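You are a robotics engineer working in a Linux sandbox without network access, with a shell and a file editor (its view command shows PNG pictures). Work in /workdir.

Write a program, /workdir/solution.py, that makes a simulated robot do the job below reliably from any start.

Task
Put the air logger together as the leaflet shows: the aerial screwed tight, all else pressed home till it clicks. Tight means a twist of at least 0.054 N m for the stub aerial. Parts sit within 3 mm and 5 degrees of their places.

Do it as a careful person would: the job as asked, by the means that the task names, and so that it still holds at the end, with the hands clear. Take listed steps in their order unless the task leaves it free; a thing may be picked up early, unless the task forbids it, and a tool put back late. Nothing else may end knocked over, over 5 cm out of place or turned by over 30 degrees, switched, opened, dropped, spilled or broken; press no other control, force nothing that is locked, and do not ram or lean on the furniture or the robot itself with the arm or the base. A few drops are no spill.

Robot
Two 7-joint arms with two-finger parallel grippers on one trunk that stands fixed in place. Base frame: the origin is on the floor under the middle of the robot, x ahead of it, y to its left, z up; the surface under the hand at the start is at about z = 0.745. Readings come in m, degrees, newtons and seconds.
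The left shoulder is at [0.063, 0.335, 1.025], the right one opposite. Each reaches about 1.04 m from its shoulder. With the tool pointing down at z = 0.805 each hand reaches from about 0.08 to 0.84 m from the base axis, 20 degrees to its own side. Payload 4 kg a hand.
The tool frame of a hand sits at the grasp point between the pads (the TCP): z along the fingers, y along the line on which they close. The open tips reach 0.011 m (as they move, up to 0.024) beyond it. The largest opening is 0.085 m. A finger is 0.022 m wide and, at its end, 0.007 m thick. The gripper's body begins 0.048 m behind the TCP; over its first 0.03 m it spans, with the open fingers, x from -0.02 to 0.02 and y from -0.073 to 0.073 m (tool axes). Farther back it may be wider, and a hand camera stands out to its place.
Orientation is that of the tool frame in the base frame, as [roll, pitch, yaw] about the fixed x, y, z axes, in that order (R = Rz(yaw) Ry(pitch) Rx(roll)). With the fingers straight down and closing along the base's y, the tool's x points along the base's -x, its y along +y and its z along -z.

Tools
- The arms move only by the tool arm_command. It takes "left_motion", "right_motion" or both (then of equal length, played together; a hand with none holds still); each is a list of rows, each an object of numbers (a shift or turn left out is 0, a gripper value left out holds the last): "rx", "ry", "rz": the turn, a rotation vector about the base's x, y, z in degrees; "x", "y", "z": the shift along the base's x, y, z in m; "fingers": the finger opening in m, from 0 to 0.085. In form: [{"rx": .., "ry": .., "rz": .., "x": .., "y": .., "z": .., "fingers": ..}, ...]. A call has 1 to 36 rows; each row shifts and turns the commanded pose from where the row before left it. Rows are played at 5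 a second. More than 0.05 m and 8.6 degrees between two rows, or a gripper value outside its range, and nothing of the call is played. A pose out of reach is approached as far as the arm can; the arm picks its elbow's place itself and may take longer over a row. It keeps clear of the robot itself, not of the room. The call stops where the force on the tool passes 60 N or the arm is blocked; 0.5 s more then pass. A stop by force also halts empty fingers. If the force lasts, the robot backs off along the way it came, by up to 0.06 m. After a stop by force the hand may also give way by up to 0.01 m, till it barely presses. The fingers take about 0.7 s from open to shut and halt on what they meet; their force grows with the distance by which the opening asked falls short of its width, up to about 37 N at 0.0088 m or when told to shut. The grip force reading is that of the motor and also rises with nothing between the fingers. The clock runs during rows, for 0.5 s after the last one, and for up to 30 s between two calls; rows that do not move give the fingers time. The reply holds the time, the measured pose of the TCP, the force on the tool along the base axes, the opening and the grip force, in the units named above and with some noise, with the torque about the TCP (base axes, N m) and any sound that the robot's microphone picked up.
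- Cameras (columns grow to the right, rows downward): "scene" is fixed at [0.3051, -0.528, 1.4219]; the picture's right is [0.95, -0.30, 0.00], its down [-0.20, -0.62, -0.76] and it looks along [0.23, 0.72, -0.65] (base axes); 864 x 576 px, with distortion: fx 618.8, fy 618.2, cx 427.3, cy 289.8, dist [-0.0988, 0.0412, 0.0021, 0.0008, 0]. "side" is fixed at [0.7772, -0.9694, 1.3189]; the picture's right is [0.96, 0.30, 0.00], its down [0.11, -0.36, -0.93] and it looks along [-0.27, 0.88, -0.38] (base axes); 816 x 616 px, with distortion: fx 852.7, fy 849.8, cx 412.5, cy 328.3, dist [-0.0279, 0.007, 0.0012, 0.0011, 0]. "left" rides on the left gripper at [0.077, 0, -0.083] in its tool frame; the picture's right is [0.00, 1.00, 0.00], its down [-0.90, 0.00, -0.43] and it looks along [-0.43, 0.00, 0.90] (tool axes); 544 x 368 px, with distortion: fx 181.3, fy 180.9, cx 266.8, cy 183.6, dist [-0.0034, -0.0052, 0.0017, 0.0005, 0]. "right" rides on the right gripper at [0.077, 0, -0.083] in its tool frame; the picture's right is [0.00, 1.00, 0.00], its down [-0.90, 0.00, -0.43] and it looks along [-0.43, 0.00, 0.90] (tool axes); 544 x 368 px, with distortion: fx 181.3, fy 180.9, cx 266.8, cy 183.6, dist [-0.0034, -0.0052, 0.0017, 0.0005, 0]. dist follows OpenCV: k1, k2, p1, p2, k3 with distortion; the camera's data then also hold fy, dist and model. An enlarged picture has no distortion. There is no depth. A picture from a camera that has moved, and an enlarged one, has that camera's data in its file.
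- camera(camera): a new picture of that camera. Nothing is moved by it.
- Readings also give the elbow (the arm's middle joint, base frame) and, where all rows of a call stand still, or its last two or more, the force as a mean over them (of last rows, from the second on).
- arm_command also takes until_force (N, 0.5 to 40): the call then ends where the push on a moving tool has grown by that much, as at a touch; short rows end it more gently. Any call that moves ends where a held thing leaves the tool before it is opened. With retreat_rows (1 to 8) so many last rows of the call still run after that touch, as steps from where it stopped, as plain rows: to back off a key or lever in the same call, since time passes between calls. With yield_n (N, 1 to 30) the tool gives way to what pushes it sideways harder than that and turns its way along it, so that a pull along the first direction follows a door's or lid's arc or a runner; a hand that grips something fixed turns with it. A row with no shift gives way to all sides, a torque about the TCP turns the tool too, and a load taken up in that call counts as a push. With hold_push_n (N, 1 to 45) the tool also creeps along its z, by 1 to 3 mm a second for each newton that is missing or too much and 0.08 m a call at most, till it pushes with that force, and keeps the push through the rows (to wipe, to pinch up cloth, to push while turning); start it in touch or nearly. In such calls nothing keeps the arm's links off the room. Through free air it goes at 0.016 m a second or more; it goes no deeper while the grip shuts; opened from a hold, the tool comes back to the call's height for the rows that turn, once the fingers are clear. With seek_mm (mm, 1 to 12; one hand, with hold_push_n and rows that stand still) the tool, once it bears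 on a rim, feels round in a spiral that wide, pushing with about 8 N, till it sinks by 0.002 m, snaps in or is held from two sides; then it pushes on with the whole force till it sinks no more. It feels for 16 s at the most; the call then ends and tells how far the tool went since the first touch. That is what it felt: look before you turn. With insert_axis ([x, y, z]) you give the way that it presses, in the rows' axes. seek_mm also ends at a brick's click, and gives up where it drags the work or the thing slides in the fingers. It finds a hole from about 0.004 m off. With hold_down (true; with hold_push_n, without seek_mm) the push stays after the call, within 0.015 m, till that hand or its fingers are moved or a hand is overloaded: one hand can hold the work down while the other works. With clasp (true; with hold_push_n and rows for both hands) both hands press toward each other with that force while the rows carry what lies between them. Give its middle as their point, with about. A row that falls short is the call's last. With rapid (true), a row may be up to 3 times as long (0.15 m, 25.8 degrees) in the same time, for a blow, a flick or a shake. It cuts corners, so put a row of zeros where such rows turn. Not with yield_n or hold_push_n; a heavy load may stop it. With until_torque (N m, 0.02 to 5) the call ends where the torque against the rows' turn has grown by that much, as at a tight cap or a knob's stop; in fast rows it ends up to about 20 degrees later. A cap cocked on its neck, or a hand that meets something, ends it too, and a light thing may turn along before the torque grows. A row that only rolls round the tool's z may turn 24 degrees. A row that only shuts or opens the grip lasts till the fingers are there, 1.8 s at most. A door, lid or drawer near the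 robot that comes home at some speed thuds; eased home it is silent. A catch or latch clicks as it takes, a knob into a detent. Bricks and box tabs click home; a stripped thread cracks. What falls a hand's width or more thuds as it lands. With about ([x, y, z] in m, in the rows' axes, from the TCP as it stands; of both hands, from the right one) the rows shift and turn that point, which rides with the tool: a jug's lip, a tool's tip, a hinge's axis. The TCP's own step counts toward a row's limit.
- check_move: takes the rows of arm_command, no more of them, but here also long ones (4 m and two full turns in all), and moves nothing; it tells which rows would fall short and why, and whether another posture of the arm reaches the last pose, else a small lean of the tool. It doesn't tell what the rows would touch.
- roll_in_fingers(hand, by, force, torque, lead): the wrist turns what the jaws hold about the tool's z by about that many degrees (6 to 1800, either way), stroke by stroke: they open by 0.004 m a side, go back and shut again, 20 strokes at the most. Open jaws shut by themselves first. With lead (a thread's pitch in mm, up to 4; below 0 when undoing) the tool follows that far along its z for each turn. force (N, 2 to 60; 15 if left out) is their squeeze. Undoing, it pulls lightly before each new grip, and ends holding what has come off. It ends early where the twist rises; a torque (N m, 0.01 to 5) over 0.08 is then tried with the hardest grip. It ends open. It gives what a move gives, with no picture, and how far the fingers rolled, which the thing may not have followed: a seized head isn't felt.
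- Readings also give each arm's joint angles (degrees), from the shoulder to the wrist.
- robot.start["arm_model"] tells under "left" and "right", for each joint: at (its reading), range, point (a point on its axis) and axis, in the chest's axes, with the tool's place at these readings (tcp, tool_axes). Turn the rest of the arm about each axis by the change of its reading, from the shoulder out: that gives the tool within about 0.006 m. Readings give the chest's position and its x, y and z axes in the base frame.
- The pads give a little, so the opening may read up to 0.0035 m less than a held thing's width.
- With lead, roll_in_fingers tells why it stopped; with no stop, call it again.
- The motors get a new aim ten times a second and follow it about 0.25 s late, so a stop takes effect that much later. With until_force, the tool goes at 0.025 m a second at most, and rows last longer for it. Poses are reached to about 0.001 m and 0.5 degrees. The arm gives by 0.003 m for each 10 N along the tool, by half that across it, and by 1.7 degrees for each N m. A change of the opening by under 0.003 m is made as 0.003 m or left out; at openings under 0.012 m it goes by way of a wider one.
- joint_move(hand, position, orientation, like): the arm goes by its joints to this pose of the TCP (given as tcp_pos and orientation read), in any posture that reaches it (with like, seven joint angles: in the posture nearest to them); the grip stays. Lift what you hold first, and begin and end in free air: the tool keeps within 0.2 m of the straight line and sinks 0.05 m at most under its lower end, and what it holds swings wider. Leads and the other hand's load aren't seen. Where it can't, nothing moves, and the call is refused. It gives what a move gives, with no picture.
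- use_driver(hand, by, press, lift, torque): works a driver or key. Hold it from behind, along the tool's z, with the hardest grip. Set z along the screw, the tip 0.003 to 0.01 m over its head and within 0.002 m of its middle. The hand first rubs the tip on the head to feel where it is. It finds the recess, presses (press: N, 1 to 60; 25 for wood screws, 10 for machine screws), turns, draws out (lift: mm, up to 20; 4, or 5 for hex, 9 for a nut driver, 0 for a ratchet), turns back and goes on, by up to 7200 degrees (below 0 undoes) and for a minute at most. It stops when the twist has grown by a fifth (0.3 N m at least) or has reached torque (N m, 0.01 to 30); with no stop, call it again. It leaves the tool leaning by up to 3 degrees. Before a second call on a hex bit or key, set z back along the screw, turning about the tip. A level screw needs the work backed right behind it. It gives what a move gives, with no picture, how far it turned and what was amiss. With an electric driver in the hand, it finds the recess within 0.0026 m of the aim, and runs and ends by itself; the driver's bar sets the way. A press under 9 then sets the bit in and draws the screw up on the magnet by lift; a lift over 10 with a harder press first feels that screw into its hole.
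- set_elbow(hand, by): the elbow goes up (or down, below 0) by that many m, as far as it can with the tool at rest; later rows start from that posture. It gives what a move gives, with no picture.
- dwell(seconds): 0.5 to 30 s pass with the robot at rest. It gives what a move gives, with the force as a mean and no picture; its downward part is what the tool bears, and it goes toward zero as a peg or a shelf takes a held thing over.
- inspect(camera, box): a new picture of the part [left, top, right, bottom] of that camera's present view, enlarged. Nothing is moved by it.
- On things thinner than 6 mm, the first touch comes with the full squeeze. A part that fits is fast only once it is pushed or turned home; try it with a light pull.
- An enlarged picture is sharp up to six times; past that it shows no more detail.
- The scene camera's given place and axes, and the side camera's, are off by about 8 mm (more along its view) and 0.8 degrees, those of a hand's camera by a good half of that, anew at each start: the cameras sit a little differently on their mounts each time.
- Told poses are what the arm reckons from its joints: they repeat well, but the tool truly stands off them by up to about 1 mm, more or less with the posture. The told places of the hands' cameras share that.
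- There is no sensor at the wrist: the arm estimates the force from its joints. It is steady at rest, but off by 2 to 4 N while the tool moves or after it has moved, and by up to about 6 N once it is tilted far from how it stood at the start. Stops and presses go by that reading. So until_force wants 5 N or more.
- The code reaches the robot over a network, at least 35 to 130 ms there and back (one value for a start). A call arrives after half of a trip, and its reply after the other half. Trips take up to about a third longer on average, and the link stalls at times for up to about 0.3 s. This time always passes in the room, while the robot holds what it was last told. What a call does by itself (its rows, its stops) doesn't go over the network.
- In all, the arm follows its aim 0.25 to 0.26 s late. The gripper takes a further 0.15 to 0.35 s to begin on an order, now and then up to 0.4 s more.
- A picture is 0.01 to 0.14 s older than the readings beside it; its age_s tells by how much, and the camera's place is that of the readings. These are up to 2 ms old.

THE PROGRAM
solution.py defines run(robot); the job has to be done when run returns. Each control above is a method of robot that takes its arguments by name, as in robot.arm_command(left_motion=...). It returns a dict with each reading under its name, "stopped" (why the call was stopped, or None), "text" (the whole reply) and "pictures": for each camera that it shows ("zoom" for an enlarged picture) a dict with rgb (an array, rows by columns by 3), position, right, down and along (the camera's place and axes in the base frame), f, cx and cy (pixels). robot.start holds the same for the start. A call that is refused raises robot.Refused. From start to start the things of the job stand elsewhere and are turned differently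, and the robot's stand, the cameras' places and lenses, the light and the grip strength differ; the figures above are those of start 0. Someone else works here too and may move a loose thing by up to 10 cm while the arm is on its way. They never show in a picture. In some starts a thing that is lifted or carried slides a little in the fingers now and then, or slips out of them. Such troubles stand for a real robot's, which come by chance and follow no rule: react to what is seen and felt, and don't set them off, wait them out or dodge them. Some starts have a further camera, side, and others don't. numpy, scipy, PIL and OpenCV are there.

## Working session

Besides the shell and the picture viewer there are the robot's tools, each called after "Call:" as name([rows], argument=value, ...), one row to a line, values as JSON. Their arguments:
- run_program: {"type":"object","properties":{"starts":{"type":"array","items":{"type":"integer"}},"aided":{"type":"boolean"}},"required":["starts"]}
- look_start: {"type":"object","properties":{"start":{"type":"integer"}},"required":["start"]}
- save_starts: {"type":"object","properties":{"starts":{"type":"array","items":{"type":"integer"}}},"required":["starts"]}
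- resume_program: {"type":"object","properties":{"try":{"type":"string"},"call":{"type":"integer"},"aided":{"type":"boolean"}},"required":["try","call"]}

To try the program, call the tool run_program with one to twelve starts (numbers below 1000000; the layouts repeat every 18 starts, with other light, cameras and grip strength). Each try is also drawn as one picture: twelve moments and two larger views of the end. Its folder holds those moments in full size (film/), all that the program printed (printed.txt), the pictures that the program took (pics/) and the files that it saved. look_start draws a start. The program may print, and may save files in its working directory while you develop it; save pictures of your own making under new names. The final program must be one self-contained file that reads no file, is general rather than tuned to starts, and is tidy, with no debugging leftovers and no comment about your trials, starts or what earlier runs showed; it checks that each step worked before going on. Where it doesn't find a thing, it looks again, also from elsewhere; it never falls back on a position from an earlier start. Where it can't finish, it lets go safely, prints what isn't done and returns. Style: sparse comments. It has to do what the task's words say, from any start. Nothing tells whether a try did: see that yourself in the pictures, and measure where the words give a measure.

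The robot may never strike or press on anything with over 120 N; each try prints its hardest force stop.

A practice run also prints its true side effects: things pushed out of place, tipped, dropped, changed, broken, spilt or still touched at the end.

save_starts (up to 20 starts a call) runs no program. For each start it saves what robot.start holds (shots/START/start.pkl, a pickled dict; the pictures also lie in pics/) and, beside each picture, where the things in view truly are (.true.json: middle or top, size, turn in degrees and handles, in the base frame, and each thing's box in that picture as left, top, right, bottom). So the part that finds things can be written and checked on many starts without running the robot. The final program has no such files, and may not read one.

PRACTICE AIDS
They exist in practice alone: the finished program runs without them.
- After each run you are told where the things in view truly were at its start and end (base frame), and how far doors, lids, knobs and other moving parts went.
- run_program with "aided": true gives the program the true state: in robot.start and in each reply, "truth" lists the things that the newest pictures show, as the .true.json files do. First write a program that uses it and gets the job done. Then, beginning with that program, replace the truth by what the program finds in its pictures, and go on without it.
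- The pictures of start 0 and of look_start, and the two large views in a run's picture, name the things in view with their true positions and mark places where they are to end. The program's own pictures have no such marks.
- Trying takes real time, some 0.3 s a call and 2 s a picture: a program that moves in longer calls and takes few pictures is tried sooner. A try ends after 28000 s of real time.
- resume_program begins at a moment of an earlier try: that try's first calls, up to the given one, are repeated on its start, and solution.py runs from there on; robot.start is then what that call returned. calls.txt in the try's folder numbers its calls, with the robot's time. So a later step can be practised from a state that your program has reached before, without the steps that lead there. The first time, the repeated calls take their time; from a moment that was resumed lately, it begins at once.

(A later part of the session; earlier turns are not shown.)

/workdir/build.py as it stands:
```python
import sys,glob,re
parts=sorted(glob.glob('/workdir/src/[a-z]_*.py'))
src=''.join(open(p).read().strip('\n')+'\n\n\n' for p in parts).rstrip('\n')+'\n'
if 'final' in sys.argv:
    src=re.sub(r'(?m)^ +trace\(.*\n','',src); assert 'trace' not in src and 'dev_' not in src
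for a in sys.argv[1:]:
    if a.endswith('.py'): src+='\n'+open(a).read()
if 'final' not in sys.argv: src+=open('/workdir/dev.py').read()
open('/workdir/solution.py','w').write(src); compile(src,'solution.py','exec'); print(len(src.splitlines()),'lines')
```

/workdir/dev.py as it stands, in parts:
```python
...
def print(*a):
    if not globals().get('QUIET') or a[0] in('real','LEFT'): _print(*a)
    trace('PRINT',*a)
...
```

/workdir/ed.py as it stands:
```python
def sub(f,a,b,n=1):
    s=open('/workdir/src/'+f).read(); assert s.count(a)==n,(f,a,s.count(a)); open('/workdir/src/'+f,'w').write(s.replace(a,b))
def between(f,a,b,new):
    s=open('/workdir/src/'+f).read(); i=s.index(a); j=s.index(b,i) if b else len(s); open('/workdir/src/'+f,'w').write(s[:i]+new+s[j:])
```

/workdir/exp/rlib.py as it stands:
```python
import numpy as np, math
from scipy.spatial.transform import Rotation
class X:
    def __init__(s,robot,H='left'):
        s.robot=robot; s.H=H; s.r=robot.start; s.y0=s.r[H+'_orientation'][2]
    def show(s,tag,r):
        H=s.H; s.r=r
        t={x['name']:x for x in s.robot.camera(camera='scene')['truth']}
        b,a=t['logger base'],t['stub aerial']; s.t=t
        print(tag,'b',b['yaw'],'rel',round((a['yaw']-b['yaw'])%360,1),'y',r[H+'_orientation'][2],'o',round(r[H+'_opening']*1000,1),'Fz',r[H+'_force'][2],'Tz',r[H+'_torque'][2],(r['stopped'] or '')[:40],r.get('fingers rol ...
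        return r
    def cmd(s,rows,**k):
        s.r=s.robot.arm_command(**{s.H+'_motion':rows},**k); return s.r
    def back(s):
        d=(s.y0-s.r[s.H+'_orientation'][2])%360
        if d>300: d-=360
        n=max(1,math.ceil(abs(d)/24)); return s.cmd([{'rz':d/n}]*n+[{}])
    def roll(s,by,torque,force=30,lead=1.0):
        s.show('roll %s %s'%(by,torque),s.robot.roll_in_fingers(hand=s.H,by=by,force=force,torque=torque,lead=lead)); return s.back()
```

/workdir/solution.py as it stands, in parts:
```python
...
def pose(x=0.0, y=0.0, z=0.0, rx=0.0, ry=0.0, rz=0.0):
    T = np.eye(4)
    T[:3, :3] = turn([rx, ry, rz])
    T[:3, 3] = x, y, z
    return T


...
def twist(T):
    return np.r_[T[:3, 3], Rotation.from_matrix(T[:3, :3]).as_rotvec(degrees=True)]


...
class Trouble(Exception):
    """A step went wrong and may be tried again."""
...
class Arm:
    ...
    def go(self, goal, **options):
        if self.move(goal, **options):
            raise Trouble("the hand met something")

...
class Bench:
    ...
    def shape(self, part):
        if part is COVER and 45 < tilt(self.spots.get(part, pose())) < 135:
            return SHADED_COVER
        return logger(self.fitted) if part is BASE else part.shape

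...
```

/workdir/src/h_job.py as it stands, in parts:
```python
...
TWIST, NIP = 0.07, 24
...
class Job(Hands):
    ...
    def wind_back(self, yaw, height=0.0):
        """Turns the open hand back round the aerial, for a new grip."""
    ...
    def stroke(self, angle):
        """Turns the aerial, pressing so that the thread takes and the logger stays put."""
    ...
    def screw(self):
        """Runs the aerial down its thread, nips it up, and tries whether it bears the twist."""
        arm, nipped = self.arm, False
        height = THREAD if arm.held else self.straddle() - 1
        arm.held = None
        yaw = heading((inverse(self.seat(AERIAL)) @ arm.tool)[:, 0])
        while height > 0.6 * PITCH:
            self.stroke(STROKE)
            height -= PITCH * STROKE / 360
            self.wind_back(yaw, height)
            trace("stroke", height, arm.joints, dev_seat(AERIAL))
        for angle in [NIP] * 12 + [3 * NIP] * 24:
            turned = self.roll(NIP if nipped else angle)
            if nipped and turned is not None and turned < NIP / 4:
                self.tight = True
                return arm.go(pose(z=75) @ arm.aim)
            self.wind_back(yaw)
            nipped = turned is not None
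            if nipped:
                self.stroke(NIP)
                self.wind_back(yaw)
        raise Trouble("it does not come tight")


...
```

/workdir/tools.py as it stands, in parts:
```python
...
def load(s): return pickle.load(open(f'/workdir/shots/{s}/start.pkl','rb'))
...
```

```bash
cd /workdir && cat > /tmp/g.py <<'EOF'
import pickle,glob,numpy as np
for d in sorted(glob.glob('runs/031_*')+glob.glob('runs/039_*')):
    L=pickle.load(open(d+'/log.pkl','rb'))
    f=[e['read'][e['hand']+'_finger_force'] for e in L if e['read'][e['hand']+'_opening']<0.06 and e['read'][e['hand']+'_finger_force']>10]
    print(d,np.round(np.percentile(f,[10,50,90]),1))
EOF
python /tmp/g.py; grep -n "roll_in" runs/039_start10{07,16,18,20,22}/calls.txt | awk -F: '{print $1,$3}' | head -40
```

```text
runs/031_start1000 [29.4 29.8 30.1]
runs/031_start1001 [40.3 40.6 40.9]
runs/031_start1002 [31.5 31.7 32.1]
runs/031_start1003 [33.2 33.8 34.2]
runs/031_start1004 [40.3 40.7 41.1]
runs/031_start1005 [31.3 31.7 32. ]
runs/031_start1006 [35.4 35.8 36.3]
runs/031_start1007 [40.3 40.7 41.2]
runs/031_start1008 [30.5 32.  32.2]
runs/031_start1009 [37.2 37.7 38. ]
runs/031_start1010 [29.4 29.6 30. ]
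runs/031_start1011 [42.3 42.7 43. ]
runs/039_start1007 [40.2 40.7 41. ]
runs/039_start1013 [42.2 42.8 43.1]
runs/039_start1016 [31.3 31.7 32.2]
runs/039_start1018 [36.4 36.8 37.1]
runs/039_start1020 [36.4 36.9 37.3]
runs/039_start1022 [34.2 34.7 35.2]
runs/039_start1007/calls.txt 344 559.7 s roll_in_fingers
runs/039_start1007/calls.txt 347 567.5 s roll_in_fingers
runs/039_start1007/calls.txt 350 575.6 s roll_in_fingers
runs/039_start1007/calls.txt 353 583.7 s roll_in_fingers
runs/039_start1007/calls.txt 356 591.7 s roll_in_fingers
runs/039_start1007/calls.txt 359 606.8 s roll_in_fingers
runs/039_start1007/calls.txt 369 630.5 s roll_in_fingers
runs/039_start1016/calls.txt 317 533.0 s roll_in_fingers
runs/039_start1016/calls.txt 320 540.8 s roll_in_fingers
runs/039_start1016/calls.txt 323 548.9 s roll_in_fingers
runs/039_start1016/calls.txt 326 556.6 s roll_in_fingers
runs/039_start1016/calls.txt 329 564.4 s roll_in_fingers
runs/039_start1016/calls.txt 332 578.8 s roll_in_fingers
runs/039_start1016/calls.txt 342 602.1 s roll_in_fingers
runs/039_start1018/calls.txt 323 575.6 s roll_in_fingers
runs/039_start1018/calls.txt 326 583.5 s roll_in_fingers
runs/039_start1018/calls.txt 329 591.2 s roll_in_fingers
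runs/039_start1018/calls.txt 332 598.8 s roll_in_fingers
runs/039_start1018/calls.txt 335 606.4 s roll_in_fingers
runs/039_start1018/calls.txt 338 620.5 s roll_in_fingers
runs/039_start1018/calls.txt 348 642.8 s roll_in_fingers
runs/039_start1020/calls.txt 310 499.6 s roll_in_fingers
runs/039_start1020/calls.txt 313 507.3 s roll_in_fingers
runs/039_start1020/calls.txt 316 514.9 s roll_in_fingers
runs/039_start1020/calls.txt 319 522.8 s roll_in_fingers
runs/039_start1020/calls.txt 322 530.4 s roll_in_fingers
runs/039_start1020/calls.txt 325 544.8 s roll_in_fingers
runs/039_start1020/calls.txt 335 567.7 s roll_in_fingers
runs/039_start1022/calls.txt 320 536.1 s roll_in_fingers
runs/039_start1022/calls.txt 323 543.9 s roll_in_fingers
runs/039_start1022/calls.txt 326 551.7 s roll_in_fingers
runs/039_start1022/calls.txt 329 559.4 s roll_in_fingers
runs/039_start1022/calls.txt 332 567.4 s roll_in_fingers
runs/039_start1022/calls.txt 335 581.9 s roll_in_fingers
runs/039_start1022/calls.txt 345 605.5 s roll_in_fingers
```

```bash
cd /workdir && cat exp/rlib.py > solution.py; cat >> solution.py <<'EOF'
def run(robot):
    x=X(robot); x.show('start',robot.start)
    for k in range(6): x.roll(24,0.07)
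    def nip(w,dz,a):
        x.cmd([{'fingers':w}]); x.cmd([{'z':-dz}]); x.cmd([{'rz':-a/4}]*4); x.cmd([{'z':dz},{}]); x.show('nip %s'%w,x.cmd([{'fingers':0.0214}])); x.back()
    nip(0.008,0.006,24); x.roll(24,0.07); nip(0.008,0.006,24); nip(0.0,0.006,24)
    for t in (0.054,0.054,0.07,0.08,0.1): 
        x.show('undo %s'%t,robot.roll_in_fingers(hand='left',by=-12,force=30,torque=t)); x.cmd([{'rz':(x.y0-x.r['left_orientation'][2])/2}]*2)
EOF
```

```text
(no output)
```

Call:
resume_program(try="039_start1016", call=316, aided=true)

```text
start 1016: the program ran to its end; ended at 674 s after 58 calls; force stops 0; side effects: none; picture: runs/040_start1016/film.png
truly, at the start (base frame, m): logger base middle [0.492, 0.198, 0.768], turned 162.0 degrees; battery pack middle [0.448, 0.377, 0.753], turned -142.0 degrees; dust sensor middle [0.478, 0.107, 0.753], turned -99.0 degrees; display module middle [0.669, 0.205, 0.757], turned 127.0 degrees; gas sensor middle [0.505, 0.288, 0.754], turned 131.0 degrees; logger cover middle [0.4, 0.0, 0.759], turned -96.0 degrees; inlet cap middle [0.54, 0.364, 0.753], turned -79.0 degrees; menu knob middle [0.673, 0.128, 0.753], turned -171.0 degrees; stub aerial middle [0.579, 0.012, 0.79], turned 101.0 degrees; aerial holder middle [0.579, 0.012, 0.752], turned -79.0 degrees; steel thumb nut middle [0.545, -0.408, 0.849], turned -90.0 degrees; air logger leaflet middle [0.837, 0.044, 0.878], turned -80.0 degrees; fan guard middle [0.545, -0.45, 0.839], turned -90.0 degrees; dust filter middle [0.545, -0.45, 0.831], turned -90.0 degrees
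truly, at the end (base frame, m): logger base middle [0.493, 0.2, 0.768], turned 160.0 degrees; battery pack middle [0.545, 0.182, 0.761], turned -20.0 degrees; dust sensor middle [0.51, 0.194, 0.761], turned 70.0 degrees; display module middle [0.472, 0.208, 0.764], turned 161.0 degrees; gas sensor middle [0.443, 0.218, 0.762], turned 113.0 degrees; logger cover middle [0.493, 0.2, 0.765], turned 160.0 degrees; inlet cap middle [0.51, 0.194, 0.782], turned 82.0 degrees; menu knob middle [0.425, 0.224, 0.788], turned -127.0 degrees; stub aerial middle [0.566, 0.174, 0.819], turned -119.0 degrees; aerial holder middle [0.579, 0.012, 0.752], turned -79.0 degrees; air logger leaflet middle [0.837, 0.044, 0.878], turned -80.0 degrees; file server middle [0.545, -0.45, 0.797], turned -90.0 degrees; clogged fan middle [0.435, -0.62, 0.755], turned -90.0 degrees
start b 163.0 rel 195.0 y 121.3 o 21.1 Fz -1.6 Tz -0.15    
roll 24 0.07 b 163.0 rel 171.0 y 97.4 o 18.8 Fz -0.2 Tz -0.04  24.0 1 
roll 24 0.07 b 162.0 rel 147.0 y 97.4 o 18.8 Fz -1.0 Tz -0.02  24.0 1 
roll 24 0.07 b 163.0 rel 123.0 y 97.4 o 18.8 Fz -0.4 Tz -0.11  24.0 1 
roll 24 0.07 b 163.0 rel 99.0 y 97.1 o 18.8 Fz -1.8 Tz -0.07  24.0 1 
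roll 24 0.07 b 163.0 rel 75.0 y 97.3 o 18.8 Fz -1.8 Tz -0.18  24.0 1 
roll 24 0.07 b 163.0 rel 58.0 y 105.6 o 18.8 Fz -0.6 Tz -0.07 the twist at the wrist rose to the torqu 9.0 2 
nip 0.008 b 162.0 rel 49.0 y 97.4 o 21.1 Fz -0.8 Tz -0.12    
roll 24 0.07 b 162.0 rel 53.0 y 121.3 o 18.8 Fz -0.4 Tz -0.1 the twist at the wrist rose to the torqu 1.0 2 
nip 0.008 b 161.0 rel 50.0 y 97.5 o 21.1 Fz -1.2 Tz -0.06    
nip 0.0 b 160.0 rel 50.0 y 97.3 o 22.0 Fz 0.0 Tz -0.07    
undo 0.054 b 160.0 rel 52.0 y 121.6 o 18.8 Fz -1.4 Tz -0.22 the twist at the wrist rose to the torqu -1.0 2 
undo 0.054 b 160.0 rel 54.0 y 122.1 o 18.8 Fz -1.8 Tz 0.0 the twist at the wrist rose to the torqu  2 
undo 0.07 b 160.0 rel 55.0 y 121.8 o 18.8 Fz -0.8 Tz 0.0 the twist at the wrist rose to the torqu -1.0 2 
undo 0.08 b 160.0 rel 69.0 y 134.0 o 18.8 Fz -0.9 Tz 0.01  -12.0 2 
undo 0.1 b 160.0 rel 81.0 y 133.3 o 18.8 Fz -1.0 Tz -0.07  -12.0 1
```

```bash
cd /workdir && cat exp/rlib.py > solution.py; cat >> solution.py <<'EOF'
def run(robot):
    x=X(robot); x.show('start',robot.start)
    for k in range(7): x.roll(24,0.07)
    def nip(w,dz,a,rest=0):
        x.cmd([{'fingers':w}]); x.cmd([{'z':-dz}]); x.cmd([{'rz':-a/4}]*4+[{}]*rest); x.cmd([{'z':dz},{}]); x.show('nip %s'%w,x.cmd([{'fingers':0.0214}])); x.back()
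    for k in range(3):
        nip(0.008,0.006,24); x.show('dwell',robot.dwell(seconds=20)); x.roll(24,0.07); x.roll(24,0.07)
    nip(0.008,0.006,24)
    for t in (0.054,0.07,0.08,0.09,0.1,0.11): 
        x.show('undo %s'%t,robot.roll_in_fingers(hand='left',by=-12,force=30,torque=t)); x.cmd([{'rz':(x.y0-x.r['left_orientation'][2])/2}]*2); nip(0.008,0.006,32)
EOF
```

```text
(no output)
```

Call:
resume_program(try="039_start1016", call=316, aided=true)

```text
start 1016: the program ran to its end; ended at 884 s after 134 calls; force stops 0; side effects: none; picture: runs/041_start1016/film.png
truly, at the start (base frame, m): logger base middle [0.492, 0.198, 0.768], turned 162.0 degrees; battery pack middle [0.448, 0.377, 0.753], turned -142.0 degrees; dust sensor middle [0.478, 0.107, 0.753], turned -99.0 degrees; display module middle [0.669, 0.205, 0.757], turned 127.0 degrees; gas sensor middle [0.505, 0.288, 0.754], turned 131.0 degrees; logger cover middle [0.4, 0.0, 0.759], turned -96.0 degrees; inlet cap middle [0.54, 0.364, 0.753], turned -79.0 degrees; menu knob middle [0.673, 0.128, 0.753], turned -171.0 degrees; stub aerial middle [0.579, 0.012, 0.79], turned 101.0 degrees; aerial holder middle [0.579, 0.012, 0.752], turned -79.0 degrees; steel thumb nut middle [0.545, -0.408, 0.849], turned -90.0 degrees; air logger leaflet middle [0.837, 0.044, 0.878], turned -80.0 degrees; fan guard middle [0.545, -0.45, 0.839], turned -90.0 degrees; dust filter middle [0.545, -0.45, 0.831], turned -90.0 degrees
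truly, at the end (base frame, m): logger base middle [0.487, 0.196, 0.768], turned 163.0 degrees; display module middle [0.466, 0.202, 0.764], turned 163.0 degrees; logger cover middle [0.487, 0.196, 0.765], turned 163.0 degrees; inlet cap middle [0.505, 0.191, 0.782], turned 84.0 degrees; menu knob middle [0.419, 0.217, 0.788], turned -124.0 degrees; stub aerial middle [0.562, 0.173, 0.819], turned -147.0 degrees; aerial holder middle [0.579, 0.012, 0.752], turned -79.0 degrees; air logger leaflet middle [0.837, 0.044, 0.878], turned -80.0 degrees; file server middle [0.545, -0.45, 0.797], turned -90.0 degrees; clogged fan middle [0.435, -0.62, 0.755], turned -90.0 degrees
2.0 rel 148.0 y 97.4 o 18.8 Fz 0.2 Tz -0.13  24.0 1 
roll 24 0.07 b 163.0 rel 123.0 y 97.2 o 18.8 Fz -1.2 Tz -0.05  24.0 1 
roll 24 0.07 b 163.0 rel 99.0 y 97.6 o 18.8 Fz -0.6 Tz -0.09  24.0 1 
roll 24 0.07 b 163.0 rel 76.0 y 97.2 o 18.8 Fz -0.9 Tz -0.07  24.0 1 
roll 24 0.07 b 163.0 rel 59.0 y 105.1 o 18.8 Fz -0.2 Tz -0.1 the twist at the wrist rose to the torqu 9.0 2 
roll 24 0.07 b 163.0 rel 52.0 y 108.9 o 18.8 Fz -0.5 Tz -0.17 the twist at the wrist rose to the torqu 2.0 2 
nip 0.008 b 162.0 rel 50.0 y 97.4 o 21.1 Fz -0.9 Tz -0.07    
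dwell b 162.0 rel 50.0 y 121.0 o 21.1 Fz -1.6 Tz -0.09    
roll 24 0.07 b 162.0 rel 53.0 y 120.2 o 18.8 Fz -1.4 Tz -0.18 the twist at the wrist rose to the torqu 1.0 2 
roll 24 0.07 b 162.0 rel 53.0 y 119.7 o 18.8 Fz -2.0 Tz -0.07 the twist at the wrist rose to the torqu 1.0 2 
nip 0.008 b 162.0 rel 50.0 y 97.3 o 21.1 Fz 0.2 Tz -0.07    
dwell b 162.0 rel 50.0 y 120.9 o 21.1 Fz -1.8 Tz 0.0    
roll 24 0.07 b 162.0 rel 53.0 y 120.4 o 18.8 Fz -0.1 Tz -0.17 the twist at the wrist rose to the torqu 1.0 2 
roll 24 0.07 b 162.0 rel 53.0 y 119.7 o 18.8 Fz 0.1 Tz -0.15 the twist at the wrist rose to the torqu 1.0 2 
nip 0.008 b 161.0 rel 49.0 y 97.2 o 21.1 Fz -0.8 Tz -0.11    
dwell b 161.0 rel 49.0 y 121.2 o 21.1 Fz -0.7 Tz -0.12    
roll 24 0.07 b 161.0 rel 52.0 y 119.4 o 18.8 Fz -0.3 Tz -0.1 the twist at the wrist rose to the torqu 1.0 2 
roll 24 0.07 b 161.0 rel 53.0 y 120.2 o 18.8 Fz -1.3 Tz -0.06 the twist at the wrist rose to the torqu 2.0 2 
nip 0.008 b 160.0 rel 50.0 y 97.4 o 21.1 Fz -2.2 Tz -0.05    
undo 0.054 b 160.0 rel 52.0 y 122.0 o 18.8 Fz -0.8 Tz -0.15 the twist at the wrist rose to the torqu  2 
nip 0.008 b 160.0 rel 50.0 y 89.1 o 21.1 Fz 0.0 Tz -0.11    
undo 0.07 b 161.0 rel 50.0 y 121.4 o 18.8 Fz -0.7 Tz -0.15 the twist at the wrist rose to the torqu -1.0 2 
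nip 0.008 b 161.0 rel 49.0 y 89.4 o 21.1 Fz -0.9 Tz -0.07    
undo 0.08 b 163.0 rel 55.0 y 128.0 o 18.8 Fz -0.6 Tz -0.14 the twist at the wrist rose to the torqu -1.0 2 
nip 0.008 b 162.0 rel 50.0 y 89.1 o 21.1 Fz -0.6 Tz -0.01    
undo 0.09 b 163.0 rel 55.0 y 126.1 o 18.8 Fz -0.4 Tz -0.11 the twist at the wrist rose to the torqu -1.0 2 
nip 0.008 b 163.0 rel 49.0 y 89.1 o 21.1 Fz -2.2 Tz -0.13    
undo 0.1 b 163.0 rel 64.0 y 135.1 o 18.8 Fz -1.2 Tz -0.09  -12.0 2 
nip 0.008 b 163.0 rel 49.0 y 89.2 o 21.1 Fz -0.9 Tz -0.08    
undo 0.11 b 163.0 rel 62.0 y 133.5 o 18.8 Fz -1.7 Tz -0.09  -12.0 1 
nip 0.008 b 163.0 rel 50.0 y 89.2 o 21.1 Fz -1.1 Tz -0.08
```

```bash
cd /workdir && cat > /tmp/e4.py <<'EOF'
import sys; sys.path.insert(0,'/workdir')
from ed import *
sub('h_job.py','''        """Runs the aerial down its thread, nips it up, and tries whether it bears the twist."""
        arm, nipped = self.arm, False
''','''        """Runs the aerial down till twice running it bears the twist, and nips it up."""
        arm, stops = self.arm, 0
''')
between('h_job.py','            turned = self.roll(NIP if nipped','        raise Trouble("it does not come tight")','''            turned = self.roll(NIP if stops else angle)
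            self.wind_back(yaw)
            if turned is None:
                stops = 0
            else:
                stops = stops + 1 if turned < NIP / 3 else 1
            if stops == 2:
                self.stroke(NIP)  # the pads slip before the thread is overloaded
                self.tight = True
                return arm.go(pose(z=75) @ arm.aim)
''')
EOF
python /tmp/e4.py && python build.py final && python /tmp/lint.py && sed -n '/def roll/,$p' solution.py
```

```text
2013 lines
unused def run
100 []
    def roll(self, angle):
        """Turns the aerial by feel; returns how far it went before the twist rose, if it did."""
        arm = self.arm
        stopped = arm.call("roll_in_fingers", hand=arm.hand, by=angle, force=30,
                           torque=TWIST, lead=PITCH)
        arm.aim = arm.tool
        return arm.reply.get("fingers rolled", 0) if "twist" in str(stopped) else None

    def screw(self):
        """Runs the aerial down till twice running it bears the twist, and nips it up."""
        arm, stops = self.arm, 0
        height = THREAD if arm.held else self.straddle() - 1
        arm.held = None
        yaw = heading((inverse(self.seat(AERIAL)) @ arm.tool)[:, 0])
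        while height > 0.6 * PITCH:
            self.stroke(STROKE)
            height -= PITCH * STROKE / 360
            self.wind_back(yaw, height)
        for angle in [NIP] * 12 + [3 * NIP] * 24:
            turned = self.roll(NIP if stops else angle)
            self.wind_back(yaw)
            if turned is None:
                stops = 0
            else:
                stops = stops + 1 if turned < NIP / 3 else 1
            if stops == 2:
                self.stroke(NIP)  # the pads slip before the thread is overloaded
                self.tight = True
                return arm.go(pose(z=75) @ arm.aim)
        raise Trouble("it does not come tight")


def run(robot):
    job = Job(robot)
    left = job.assemble()
    job.withdraw()
    print("Not done: " + names(left) if left else "The logger is assembled.")
```

Call:
run_program(starts=[1024,1025,1026,1027,1028,1029,1030,1031,1032,1033,1034,1035])

```text
start 1024: the program ran to its end; ended at 678 s after 405 calls; force stops 0; side effects: none; picture: runs/042_start1024/film.png
truly, at the start (base frame, m): logger base middle [0.379, 0.166, 0.768], turned 90.0 degrees; battery pack middle [0.483, 0.261, 0.753], turned 89.0 degrees; dust sensor middle [0.475, 0.371, 0.753], turned 24.0 degrees; display module middle [0.391, 0.454, 0.757], turned 22.0 degrees; gas sensor middle [0.479, -0.072, 0.754], turned 78.0 degrees; logger cover middle [0.308, 0.318, 0.759], turned 3.0 degrees; inlet cap middle [0.3, 0.205, 0.753], turned 42.0 degrees; menu knob middle [0.228, 0.146, 0.753], turned -70.0 degrees; stub aerial middle [0.52, 0.042, 0.79], turned 113.0 degrees; aerial holder middle [0.52, 0.042, 0.752], turned -67.0 degrees; steel thumb nut middle [0.445, -0.358, 0.849], turned -90.0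 degrees; air logger leaflet middle [0.717, 0.2, 0.878], turned -90.0 degrees; fan guard middle [0.445, -0.4, 0.839], turned -90.0 degrees; dust filter middle [0.445, -0.4, 0.831], turned -90.0 degrees; fan shroud middle [0.445, -0.4, 0.822], turned -90.0 degrees
truly, at the end (base frame, m): logger base middle [0.39, 0.166, 0.768], turned 81.0 degrees; battery pack middle [0.381, 0.112, 0.761], turned -99.0 degrees; dust sensor middle [0.387, 0.148, 0.761], turned 81.0 degrees; display module middle [0.394, 0.188, 0.764], turned -99.0 degrees; gas sensor middle [0.399, 0.218, 0.762], turned 29.0 degrees; logger cover middle [0.39, 0.166, 0.765], turned 81.0 degrees; inlet cap middle [0.387, 0.148, 0.782], turned 154.0 degrees; menu knob middle [0.402, 0.237, 0.788], turned 110.0 degrees; stub aerial middle [0.377, 0.089, 0.819], turned 166.0 degrees; aerial holder middle [0.52, 0.042, 0.752], turned -67.0 degrees; air logger leaflet middle [0.717, 0.2, 0.878], turned -90.0 degrees
The logger is assembled.

start 1025: the program ran to its end; ended at 592 s after 356 calls; force stops 0; side effects: none; picture: runs/042_start1025/film.png
truly, at the start (base frame, m): logger base middle [0.386, 0.121, 0.768], turned -180.0 degrees; battery pack middle [0.25, 0.105, 0.753], turned 157.0 degrees; dust sensor middle [0.305, 0.245, 0.753], turned -39.0 degrees; display module middle [0.48, 0.343, 0.757], turned -178.0 degrees; gas sensor middle [0.366, 0.014, 0.754], turned 177.0 degrees; logger cover middle [0.527, 0.147, 0.759], turned -88.0 degrees; inlet cap middle [0.444, 0.199, 0.753], turned -140.0 degrees; menu knob middle [0.286, -0.073, 0.753], turned -63.0 degrees; stub aerial middle [0.488, -0.083, 0.79], turned 83.0 degrees; aerial holder middle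 [0.488, -0.083, 0.752], turned -97.0 degrees; air logger leaflet middle [0.692, 0.137, 0.878], turned -89.0 degrees
truly, at the end (base frame, m): logger base middle [0.383, 0.123, 0.768], turned 179.0 degrees; battery pack middle [0.438, 0.122, 0.761], turned -1.0 degrees; dust sensor middle [0.401, 0.123, 0.761], turned 179.0 degrees; display module middle [0.361, 0.124, 0.764], turned 179.0 degrees; gas sensor middle [0.33, 0.125, 0.762], turned -137.0 degrees; logger cover middle [0.383, 0.123, 0.765], turned 179.0 degrees; inlet cap middle [0.401, 0.123, 0.782], turned 102.0 degrees; menu knob middle [0.311, 0.125, 0.788], turned -8.0 degrees; stub aerial middle [0.461, 0.121, 0.819], turned -148.0 degrees; air logger leaflet middle [0.692, 0.137, 0.878], turned -89.0 degrees; steel thumb nut middle [0.445, -0.458, 0.849], turned -90.0 degrees; aerial holder middle [0.488, -0.083, 0.752], turned -97.0 degrees; fan guard middle [0.445, -0.5, 0.839], turned -90.0 degrees; dust filter middle [0.445, -0.5, 0.831], turned -90.0 degrees; steel thumb nut middle [0.445, -0.542, 0.849], turned -90.0 degrees; fan shroud middle [0.445, -0.5, 0.822], turned -90.0 degrees
The logger is assembled.

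start 1026: the program ran to its end; ended at 615 s after 369 calls; force stops 0; side effects: none; picture: runs/042_start1026/film.png
truly, at the start (base frame, m): logger base middle [0.548, 0.219, 0.768], turned -149.0 degrees; battery pack middle [0.348, 0.227, 0.753], turned -1.0 degrees; dust sensor middle [0.485, 0.378, 0.753], turned -11.0 degrees; display module middle [0.374, 0.337, 0.757], turned -75.0 degrees; gas sensor middle [0.687, 0.233, 0.754], turned -111.0 degrees; logger cover middle [0.473, 0.002, 0.759], turned -68.0 degrees; inlet cap middle [0.524, -0.174, 0.753], turned -155.0 degrees; menu knob middle [0.349, -0.064, 0.753], turned -173.0 degrees; stub aerial middle [0.677, 0.012, 0.79], turned 80.0 degrees
truly, at the end (base frame, m): logger base middle [0.546, 0.223, 0.768], turned -152.0 degrees; battery pack middle [0.594, 0.249, 0.761], turned -152.0 degrees; dust sensor middle [0.561, 0.231, 0.761], turned -152.0 degrees; display module middle [0.526, 0.213, 0.764], turned 28.0 degrees; gas sensor middle [0.499, 0.198, 0.762], turned -36.0 degrees; logger cover middle [0.546, 0.223, 0.765], turned -152.0 degrees; inlet cap middle [0.561, 0.231, 0.782], turned 95.0 degrees; menu knob middle [0.482, 0.189, 0.788], turned -100.0 degrees; stub aerial middle [0.614, 0.26, 0.819], turned -145.0 degrees; air logger leaflet middle [0.844, 0.129, 0.878], turned -84.0 degrees; aerial holder middle [0.677, 0.012, 0.752], turned -100.0 degrees; steel thumb nut middle [0.545, -0.408, 0.849], turned -90.0 degrees; fan guard middle [0.545, -0.45, 0.839], turned -90.0 degrees; steel thumb nut middle [0.545, -0.492, 0.849], turned -90.0 degrees; dust filter middle [0.545, -0.45, 0.831], turned -90.0 degrees; fan shroud middle [0.545,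 -0.45, 0.822], turned -90.0 degrees
The logger is assembled.

start 1027: the program ran to its end; ended at 592 s after 355 calls; force stops 0; side effects: none; picture: runs/042_start1027/film.png
truly, at the start (base frame, m): logger base middle [0.43, 0.079, 0.768], turned 90.0 degrees; battery pack middle [0.525, 0.015, 0.753], turned 81.0 degrees; dust sensor middle [0.369, 0.373, 0.753], turned -59.0 degrees; display module middle [0.486, 0.284, 0.757], turned -75.0 degrees; gas sensor middle [0.417, 0.283, 0.754], turned -120.0 degrees; logger cover middle [0.292, 0.1, 0.759], turned 6.0 degrees; inlet cap middle [0.3, -0.07, 0.753], turned -20.0 degrees; menu knob middle [0.286, -0.019, 0.753], turned 177.0 degrees; stub aerial middle [0.564, -0.049, 0.79], turned 111.0 degrees; aerial holder middle [0.564, -0.049, 0.752], turned -69.0 degrees; air logger leaflet middle [0.746, 0.069, 0.878], turned -96.0 degrees
truly, at the end (base frame, m): logger base middle [0.428, 0.081, 0.768], turned 90.0 degrees; battery pack middle [0.428, 0.026, 0.761], turned -90.0 degrees; dust sensor middle [0.428, 0.063, 0.761], turned 0.0 degrees; display module middle [0.428, 0.103, 0.764], turned -90.0 degrees; gas sensor middle [0.429, 0.134, 0.762], turned 148.0 degrees; logger cover middle [0.428, 0.081, 0.765], turned 90.0 degrees; inlet cap middle [0.428, 0.063, 0.782], turned 131.0 degrees; menu knob middle [0.429, 0.153, 0.788], turned 150.0 degrees; stub aerial middle [0.428, 0.003, 0.819], turned -91.0 degrees; aerial holder middle [0.564, -0.049, 0.752], turned -69.0 degrees; steel thumb nut middle [0.445, -0.458, 0.849], turned -90.0 degrees; fan guard middle [0.445, -0.5, 0.839], turned -90.0 degrees; dust filter middle [0.445, -0.5, 0.831], turned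 -90.0 degrees; steel thumb nut middle [0.445, -0.542, 0.849], turned -90.0 degrees; fan shroud middle [0.445, -0.5, 0.822], turned -90.0 degrees; new fan middle [0.445, -0.5, 0.807], turned -90.0 degrees
battery: the battery is not where it was
The logger is assembled.

start 1028: the program ran to its end; ended at 621 s after 371 calls; force stops 0; side effects: none; picture: runs/042_start1028/film.png
truly, at the start (base frame, m): logger base middle [0.614, 0.249, 0.768], turned 84.0 degrees; battery pack middle [0.403, 0.361, 0.753], turned -115.0 degrees; dust sensor middle [0.471, 0.423, 0.753], turned 71.0 degrees; display module middle [0.546, 0.096, 0.757], turned -138.0 degrees; gas sensor middle [0.46, 0.074, 0.754], turned 53.0 degrees; logger cover middle [0.424, 0.232, 0.759], turned -169.0 degrees; inlet cap middle [0.508, -0.008, 0.753], turned -168.0 degrees; menu knob middle [0.445, 0.126, 0.753], turned -166.0 degrees; stub aerial middle [0.578, -0.01, 0.79], turned 59.0 degrees; aerial holder middle [0.578, -0.01, 0.752], turned -121.0 degrees; air logger leaflet middle [0.803, 0.13, 0.878], turned -96.0 degrees; steel thumb nut middle [0.495, -0.458, 0.849], turned -90.0 degrees; fan guard middle [0.495, -0.5, 0.839], turned -90.0 degrees; dust filter middle [0.495, -0.5, 0.831], turned -90.0 degrees; fan shroud middle [0.495, -0.5, 0.822], turned -90.0 degrees
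truly, at the end (base frame, m): logger base middle [0.608, 0.248, 0.768], turned 88.0 degrees; battery pack middle [0.606, 0.193, 0.761], turned -92.0 degrees; dust sensor middle [0.607, 0.23, 0.761], turned 88.0 degrees; display module middle [0.609, 0.27, 0.764], turned 88.0 degrees; gas sensor middle [0.61, 0.301, 0.762], turned -14.0 degrees; logger cover middle [0.608, 0.248, 0.765], turned 88.0 degrees; inlet cap middle [0.607, 0.23, 0.782], turned -48.0 degrees; menu knob middle [0.611, 0.32, 0.788], turned 132.0 degrees; stub aerial middle [0.605, 0.17, 0.819], turned 179.0 degrees; air logger leaflet middle [0.803, 0.13, 0.878], turned -96.0 degrees; aerial holder middle [0.577, -0.01, 0.752], turned -121.0 degrees; file server middle [0.495, -0.5, 0.797], turned -90.0 degrees; clogged fan middle [0.385, -0.67, 0.755], turned -90.0 degrees
The logger is assembled.

start 1029: the program ran to its end; ended at 644 s after 367 calls; force stops 0; side effects: none; picture: runs/042_start1029/film.png
truly, at the start (base frame, m): logger base middle [0.499, 0.122, 0.768], turned -33.0 degrees; battery pack middle [0.382, 0.335, 0.753], turned -29.0 degrees; dust sensor middle [0.333, 0.111, 0.753], turned -174.0 degrees; display module middle [0.336, 0.031, 0.757], turned -113.0 degrees; gas sensor middle [0.374, 0.232, 0.754], turned 40.0 degrees; logger cover middle [0.349, -0.101, 0.759], turned 81.0 degrees; inlet cap middle [0.53, 0.249, 0.753], turned -75.0 degrees; menu knob middle [0.52, -0.152, 0.753], turned 147.0 degrees; stub aerial middle [0.558, -0.076, 0.79], turned 92.0 degrees; aerial holder middle [0.558, -0.076, 0.752], turned -88.0 degrees; air logger leaflet middle [0.757, 0.23, 0.878], turned -101.0 degrees; steel thumb nut middle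 [0.495, -0.458, 0.849], turned -90.0 degrees
truly, at the end (base frame, m): logger base middle [0.493, 0.121, 0.768], turned -35.0 degrees; battery pack middle [0.448, 0.152, 0.761], turned 145.0 degrees; dust sensor middle [0.478, 0.131, 0.761], turned -125.0 degrees; display module middle [0.511, 0.108, 0.764], turned 145.0 degrees; gas sensor middle [0.536, 0.09, 0.762], turned -159.0 degrees; logger cover middle [0.493, 0.121, 0.765], turned -35.0 degrees; inlet cap middle [0.478, 0.131, 0.782], turned -98.0 degrees; menu knob middle [0.552, 0.079, 0.788], turned -24.0 degrees; stub aerial middle [0.429, 0.165, 0.819], turned 116.0 degrees; steel thumb nut middle [0.495, -0.458, 0.849], turned -90.0 degrees; fan guard middle [0.495, -0.5, 0.839], turned -90.0 degrees; dust filter middle [0.495, -0.5, 0.831], turned -90.0 degrees; air logger leaflet middle [0.757, 0.23, 0.878], turned -101.0 degrees; steel thumb nut middle [0.495, -0.542, 0.849], turned -90.0 degrees; fan shroud middle [0.495, -0.5, 0.822], turned -90.0 degrees; aerial holder middle [0.558, -0.076, 0.752], turned -88.0 degrees
battery: the battery is not where it was
The logger is assembled.

start 1030: the program ran to its end; ended at 616 s after 359 calls; force stops 0; side effects: none; picture: runs/042_start1030/film.png
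truly, at the start (base frame, m): logger base middle [0.613, -0.099, 0.768], turned -86.0 degrees; battery pack middle [0.394, 0.379, 0.753], turned 48.0 degrees; dust sensor middle [0.379, 0.168, 0.753], turned -98.0 degrees; display module middle [0.451, 0.031, 0.757], turned -163.0 degrees; gas sensor middle [0.5, 0.106, 0.754], turned -26.0 degrees; logger cover middle [0.532, 0.223, 0.759], turned -173.0 degrees; inlet cap middle [0.544, 0.019, 0.753], turned -171.0 degrees; menu knob middle [0.346, 0.092, 0.753], turned -109.0 degrees; stub aerial middle [0.495, -0.093, 0.79], turned 78.0 degrees; steel thumb nut middle [0.495, -0.458, 0.849], turned -90.0 degrees; aerial holder middle [0.495, -0.093, 0.752], turned -102.0 degrees; fan guard middle [0.495, -0.5, 0.839], turned -90.0 degrees; dust filter middle [0.495, -0.5, 0.831], turned -90.0 degrees; fan shroud middle [0.495, -0.5, 0.822], turned -90.0 degrees; new fan middle [0.495, -0.5, 0.807], turned -90.0 degrees; steel thumb nut middle [0.495, -0.542, 0.849], turned -90.0 degrees
truly, at the end (base frame, m): logger base middle [0.61, -0.1, 0.768], turned -90.0 degrees; battery pack middle [0.61, -0.045, 0.761], turned -90.0 degrees; dust sensor middle [0.61, -0.082, 0.761], turned 180.0 degrees; display module middle [0.609, -0.122, 0.764], turned -90.0 degrees; gas sensor middle [0.609, -0.153, 0.762], turned 22.0 degrees; logger cover middle [0.61, -0.1, 0.765], turned -90.0 degrees; inlet cap middle [0.61, -0.082, 0.782], turned 123.0 degrees; menu knob middle [0.609, -0.172, 0.788], turned -75.0 degrees; stub aerial middle [0.61, -0.022, 0.819], turned 116.0 degrees; air logger leaflet middle [0.792, 0.095, 0.878], turned -83.0 degrees; aerial holder middle [0.495, -0.093, 0.752], turned -102.0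 degrees
The logger is assembled.

start 1031: the program ran to its end; ended at 661 s after 390 calls; force stops 0; side effects: none; picture: runs/042_start1031/film.png
truly, at the start (base frame, m): logger base middle [0.442, 0.163, 0.768], turned 93.0 degrees; battery pack middle [0.635, 0.242, 0.753], turned -50.0 degrees; dust sensor middle [0.544, 0.396, 0.753], turned 87.0 degrees; display module middle [0.434, 0.338, 0.757], turned -35.0 degrees; gas sensor middle [0.343, 0.314, 0.754], turned 14.0 degrees; logger cover middle [0.391, -0.131, 0.759], turned -73.0 degrees; inlet cap middle [0.625, 0.102, 0.753], turned -166.0 degrees; menu knob middle [0.358, 0.039, 0.753], turned 157.0 degrees; stub aerial middle [0.627, -0.061, 0.79], turned 77.0 degrees; aerial holder middle [0.627, -0.061, 0.752], turned -103.0 degrees
truly, at the end (base frame, m): logger base middle [0.442, 0.164, 0.768], turned 93.0 degrees; battery pack middle [0.444, 0.109, 0.761], turned 93.0 degrees; dust sensor middle [0.443, 0.146, 0.761], turned -178.0 degrees; display module middle [0.441, 0.186, 0.764], turned -88.0 degrees; gas sensor middle [0.439, 0.216, 0.762], turned -73.0 degrees; logger cover middle [0.442, 0.164, 0.765], turned 92.0 degrees; inlet cap middle [0.443, 0.146, 0.782], turned -52.0 degrees; menu knob middle [0.439, 0.235, 0.788], turned 107.0 degrees; stub aerial middle [0.445, 0.086, 0.819], turned -157.0 degrees; aerial holder middle [0.627, -0.061, 0.752], turned -103.0 degrees; air logger leaflet middle [0.792, 0.121, 0.878], turned -91.0 degrees; file server middle [0.495, -0.5, 0.797], turned -90.0 degrees; clogged fan middle [0.385, -0.67, 0.755], turned -90.0 degrees
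cover: it slipped out of the fingers
The logger is assembled.

start 1032: the program ran to its end; ended at 670 s after 382 calls; force stops 0; side effects: none; picture: runs/042_start1032/film.png
truly, at the start (base frame, m): logger base middle [0.569, 0.143, 0.768], turned -91.0 degrees; battery pack middle [0.598, 0.335, 0.753], turned -161.0 degrees; dust sensor middle [0.503, 0.277, 0.753], turned 68.0 degrees; display module middle [0.457, 0.159, 0.757], turned 64.0 degrees; gas sensor middle [0.473, 0.082, 0.754], turned -50.0 degrees; logger cover middle [0.444, -0.13, 0.759], turned -127.0 degrees; inlet cap middle [0.604, -0.15, 0.753], turned -99.0 degrees; menu knob middle [0.665, 0.126, 0.753], turned 31.0 degrees; stub aerial middle [0.637, -0.04, 0.79], turned 57.0 degrees; aerial holder middle [0.637, -0.04, 0.752], turned -123.0 degrees; steel thumb nut middle [0.595, -0.458, 0.849], turned -90.0 degrees; air logger leaflet middle [0.87, 0.148, 0.878], turned -102.0 degrees; fan guard middle [0.595, -0.5, 0.839], turned -90.0 degrees; dust filter middle [0.595, -0.5, 0.831], turned -90.0 degrees
truly, at the end (base frame, m): logger base middle [0.568, 0.143, 0.768], turned -91.0 degrees; battery pack middle [0.569, 0.198, 0.761], turned 89.0 degrees; dust sensor middle [0.569, 0.161, 0.761], turned -1.0 degrees; display module middle [0.568, 0.121, 0.764], turned 89.0 degrees; gas sensor middle [0.567, 0.09, 0.762], turned 71.0 degrees; logger cover middle [0.568, 0.143, 0.765], turned -91.0 degrees; inlet cap middle [0.569, 0.161, 0.782], turned -162.0 degrees; menu knob middle [0.567, 0.071, 0.788], turned -75.0 degrees; stub aerial middle [0.57, 0.221, 0.819], turned 114.0 degrees; air logger leaflet middle [0.87, 0.148, 0.878],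 turned -102.0 degrees; aerial holder middle [0.636, -0.04, 0.752], turned -123.0 degrees; steel thumb nut middle [0.595, -0.458, 0.849], turned -90.0 degrees; fan guard middle [0.595, -0.5, 0.839], turned -90.0 degrees; dust filter middle [0.595, -0.5, 0.831], turned -90.0 degrees; steel thumb nut middle [0.595, -0.542, 0.849], turned -90.0 degrees; fan shroud middle [0.595, -0.5, 0.822], turned -90.0 degrees
cover: the cover is not where it was
The logger is assembled.

start 1033: the program ran to its end; ended at 639 s after 373 calls; force stops 0; side effects: none; picture: runs/042_start1033/film.png
truly, at the start (base frame, m): logger base middle [0.63, 0.363, 0.768], turned -26.0 degrees; battery pack middle [0.464, 0.212, 0.753], turned -90.0 degrees; dust sensor middle [0.462, 0.321, 0.753], turned 21.0 degrees; display module middle [0.561, 0.203, 0.757], turned 155.0 degrees; gas sensor middle [0.577, 0.102, 0.754], turned -82.0 degrees; logger cover middle [0.724, 0.168, 0.759], turned 99.0 degrees; inlet cap middle [0.514, 0.078, 0.753], turned 7.0 degrees; menu knob middle [0.709, -0.022, 0.753], turned 24.0 degrees; stub aerial middle [0.586, -0.112, 0.79], turned 67.0 degrees; aerial holder middle [0.586, -0.112, 0.752], turned -113.0 degrees; steel thumb nut middle [0.595, -0.458, 0.849], turned -90.0 degrees; air logger leaflet middle [0.884, 0.098, 0.878], turned -89.0 degrees; fan guard middle [0.595, -0.5, 0.839], turned -90.0 degrees; dust filter middle [0.595, -0.5, 0.831], turned -90.0 degrees; fan shroud middle [0.595, -0.5, 0.822], turned -90.0 degrees
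truly, at the end (base frame, m): logger base middle [0.625, 0.36, 0.768], turned -30.0 degrees; battery pack middle [0.577, 0.387, 0.761], turned -30.0 degrees; dust sensor middle [0.609, 0.369, 0.761], turned -30.0 degrees; display module middle [0.644, 0.348, 0.764], turned -30.0 degrees; gas sensor middle [0.671, 0.333, 0.762], turned 96.0 degrees; logger cover middle [0.625, 0.36, 0.765], turned -30.0 degrees; inlet cap middle [0.609, 0.369, 0.782], turned 3.0 degrees; menu knob middle [0.687, 0.323, 0.788], turned -59.0 degrees; stub aerial middle [0.557, 0.399, 0.819], turned 124.0 degrees; steel thumb nut middle [0.595, -0.458, 0.849], turned -90.0 degrees; fan guard middle [0.595, -0.5, 0.839], turned -90.0 degrees; dust filter middle [0.595, -0.5, 0.831], turned -90.0 degrees; fan shroud middle [0.595, -0.5, 0.822], turned -90.0 degrees
battery: the battery is not where it was
The logger is assembled.

start 1034: the program ran to its end; ended at 604 s after 350 calls; force stops 0; side effects: none; picture: runs/042_start1034/film.png
truly, at the start (base frame, m): logger base middle [0.492, 0.198, 0.768], turned 162.0 degrees; battery pack middle [0.448, 0.377, 0.753], turned -142.0 degrees; dust sensor middle [0.478, 0.107, 0.753], turned -99.0 degrees; display module middle [0.669, 0.205, 0.757], turned 127.0 degrees; gas sensor middle [0.505, 0.288, 0.754], turned 131.0 degrees; logger cover middle [0.4, 0.0, 0.759], turned -96.0 degrees; inlet cap middle [0.54, 0.364, 0.753], turned -79.0 degrees; menu knob middle [0.673, 0.128, 0.753], turned -171.0 degrees; stub aerial middle [0.579, 0.012, 0.79], turned 101.0 degrees; aerial holder middle [0.579, 0.012, 0.752], turned -79.0 degrees
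truly, at the end (base frame, m): logger base middle [0.491, 0.196, 0.768], turned 162.0 degrees; battery pack middle [0.544, 0.179, 0.761], turned -18.0 degrees; dust sensor middle [0.508, 0.19, 0.761], turned 72.0 degrees; display module middle [0.47, 0.202, 0.764], turned 162.0 degrees; gas sensor middle [0.441, 0.212, 0.762], turned 113.0 degrees; logger cover middle [0.491, 0.196, 0.765], turned 162.0 degrees; inlet cap middle [0.508, 0.19, 0.782], turned 86.0 degrees; menu knob middle [0.423, 0.218, 0.788], turned -136.0 degrees; stub aerial middle [0.566, 0.172, 0.819], turned -149.0 degrees; aerial holder middle [0.579, 0.012, 0.752], turned -79.0 degrees; air logger leaflet middle [0.837, 0.044, 0.878], turned -80.0 degrees; steel thumb nut middle [0.545, -0.408, 0.849], turned -90.0 degrees; fan guard middle [0.545, -0.45, 0.839], turned -90.0 degrees; steel thumb nut middle [0.545, -0.492, 0.849], turned -90.0 degrees; dust filter middle [0.545, -0.45, 0.831], turned -90.0 degrees; fan shroud middle [0.545, -0.45, 0.822], turned -90.0 degrees
battery: the battery is not where it was
The logger is assembled.

start 1035: the program ran to its end; ended at 653 s after 369 calls; force stops 0; side effects: none; picture: runs/042_start1035/film.png
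truly, at the start (base frame, m): logger base middle [0.47, 0.114, 0.768], turned -86.0 degrees; battery pack middle [0.451, 0.279, 0.753], turned 96.0 degrees; dust sensor middle [0.34, 0.192, 0.753], turned 43.0 degrees; display module middle [0.293, -0.018, 0.757], turned -81.0 degrees; gas sensor middle [0.503, 0.398, 0.754], turned 138.0 degrees; logger cover middle [0.376, 0.017, 0.759], turned 82.0 degrees; inlet cap middle [0.35, 0.281, 0.753], turned -81.0 degrees; menu knob middle [0.396, 0.151, 0.753], turned 98.0 degrees; stub aerial middle [0.494, -0.063, 0.79], turned 103.0 degrees; aerial holder middle [0.494, -0.063, 0.752], turned -77.0 degrees; air logger leaflet middle [0.729, 0.023, 0.878], turned -88.0 degrees
truly, at the end (base frame, m): logger base middle [0.463, 0.115, 0.768], turned -91.0 degrees; battery pack middle [0.464, 0.17, 0.761], turned 89.0 degrees; dust sensor middle [0.463, 0.133, 0.761], turned -1.0 degrees; display module middle [0.463, 0.093, 0.764], turned 89.0 degrees; gas sensor middle [0.462, 0.062, 0.762], turned -146.0 degrees; logger cover middle [0.463, 0.115, 0.765], turned -91.0 degrees; inlet cap middle [0.463, 0.133, 0.782], turned -155.0 degrees; menu knob middle [0.462, 0.043, 0.788], turned -165.0 degrees; stub aerial middle [0.464, 0.193, 0.819], turned -171.0 degrees; air logger leaflet middle [0.729, 0.023, 0.878], turned -88.0 degrees; aerial holder middle [0.494, -0.063, 0.752], turned -77.0 degrees; file server middle [0.495, -0.5, 0.797], turned -90.0 degrees; clogged fan middle [0.385, -0.67, 0.755], turned -90.0 degrees
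dust sensor: the dust sensor is not where it was
menu knob: it slipped out of the fingers
The logger is assembled.
```

```bash
cd /workdir && cp solution.py final_042.py && rm -rf src_042 && cp -r src src_042 && ls pics | head -50 && python - <<'EOF'
import glob,cv2,numpy as np
tiles=[]
for d in sorted(glob.glob('runs/042_*')):
    im=cv2.imread(sorted(glob.glob(d+'/film/11_*'))[0]); h,w=im.shape[:2]
    c=cv2.resize(im[int(h*.1):int(h*.8),int(w*.25):int(w*.85)],(420,327)); cv2.putText(c,d[-4:],(5,20),0,0.7,(0,255,255),2); tiles.append(c)
cv2.imwrite('pics/ends042.png',np.vstack([np.hstack(tiles[i:i+4]) for i in (0,4,8)]))
EOF
```

```text
m.png
m1.png
m2.png
```

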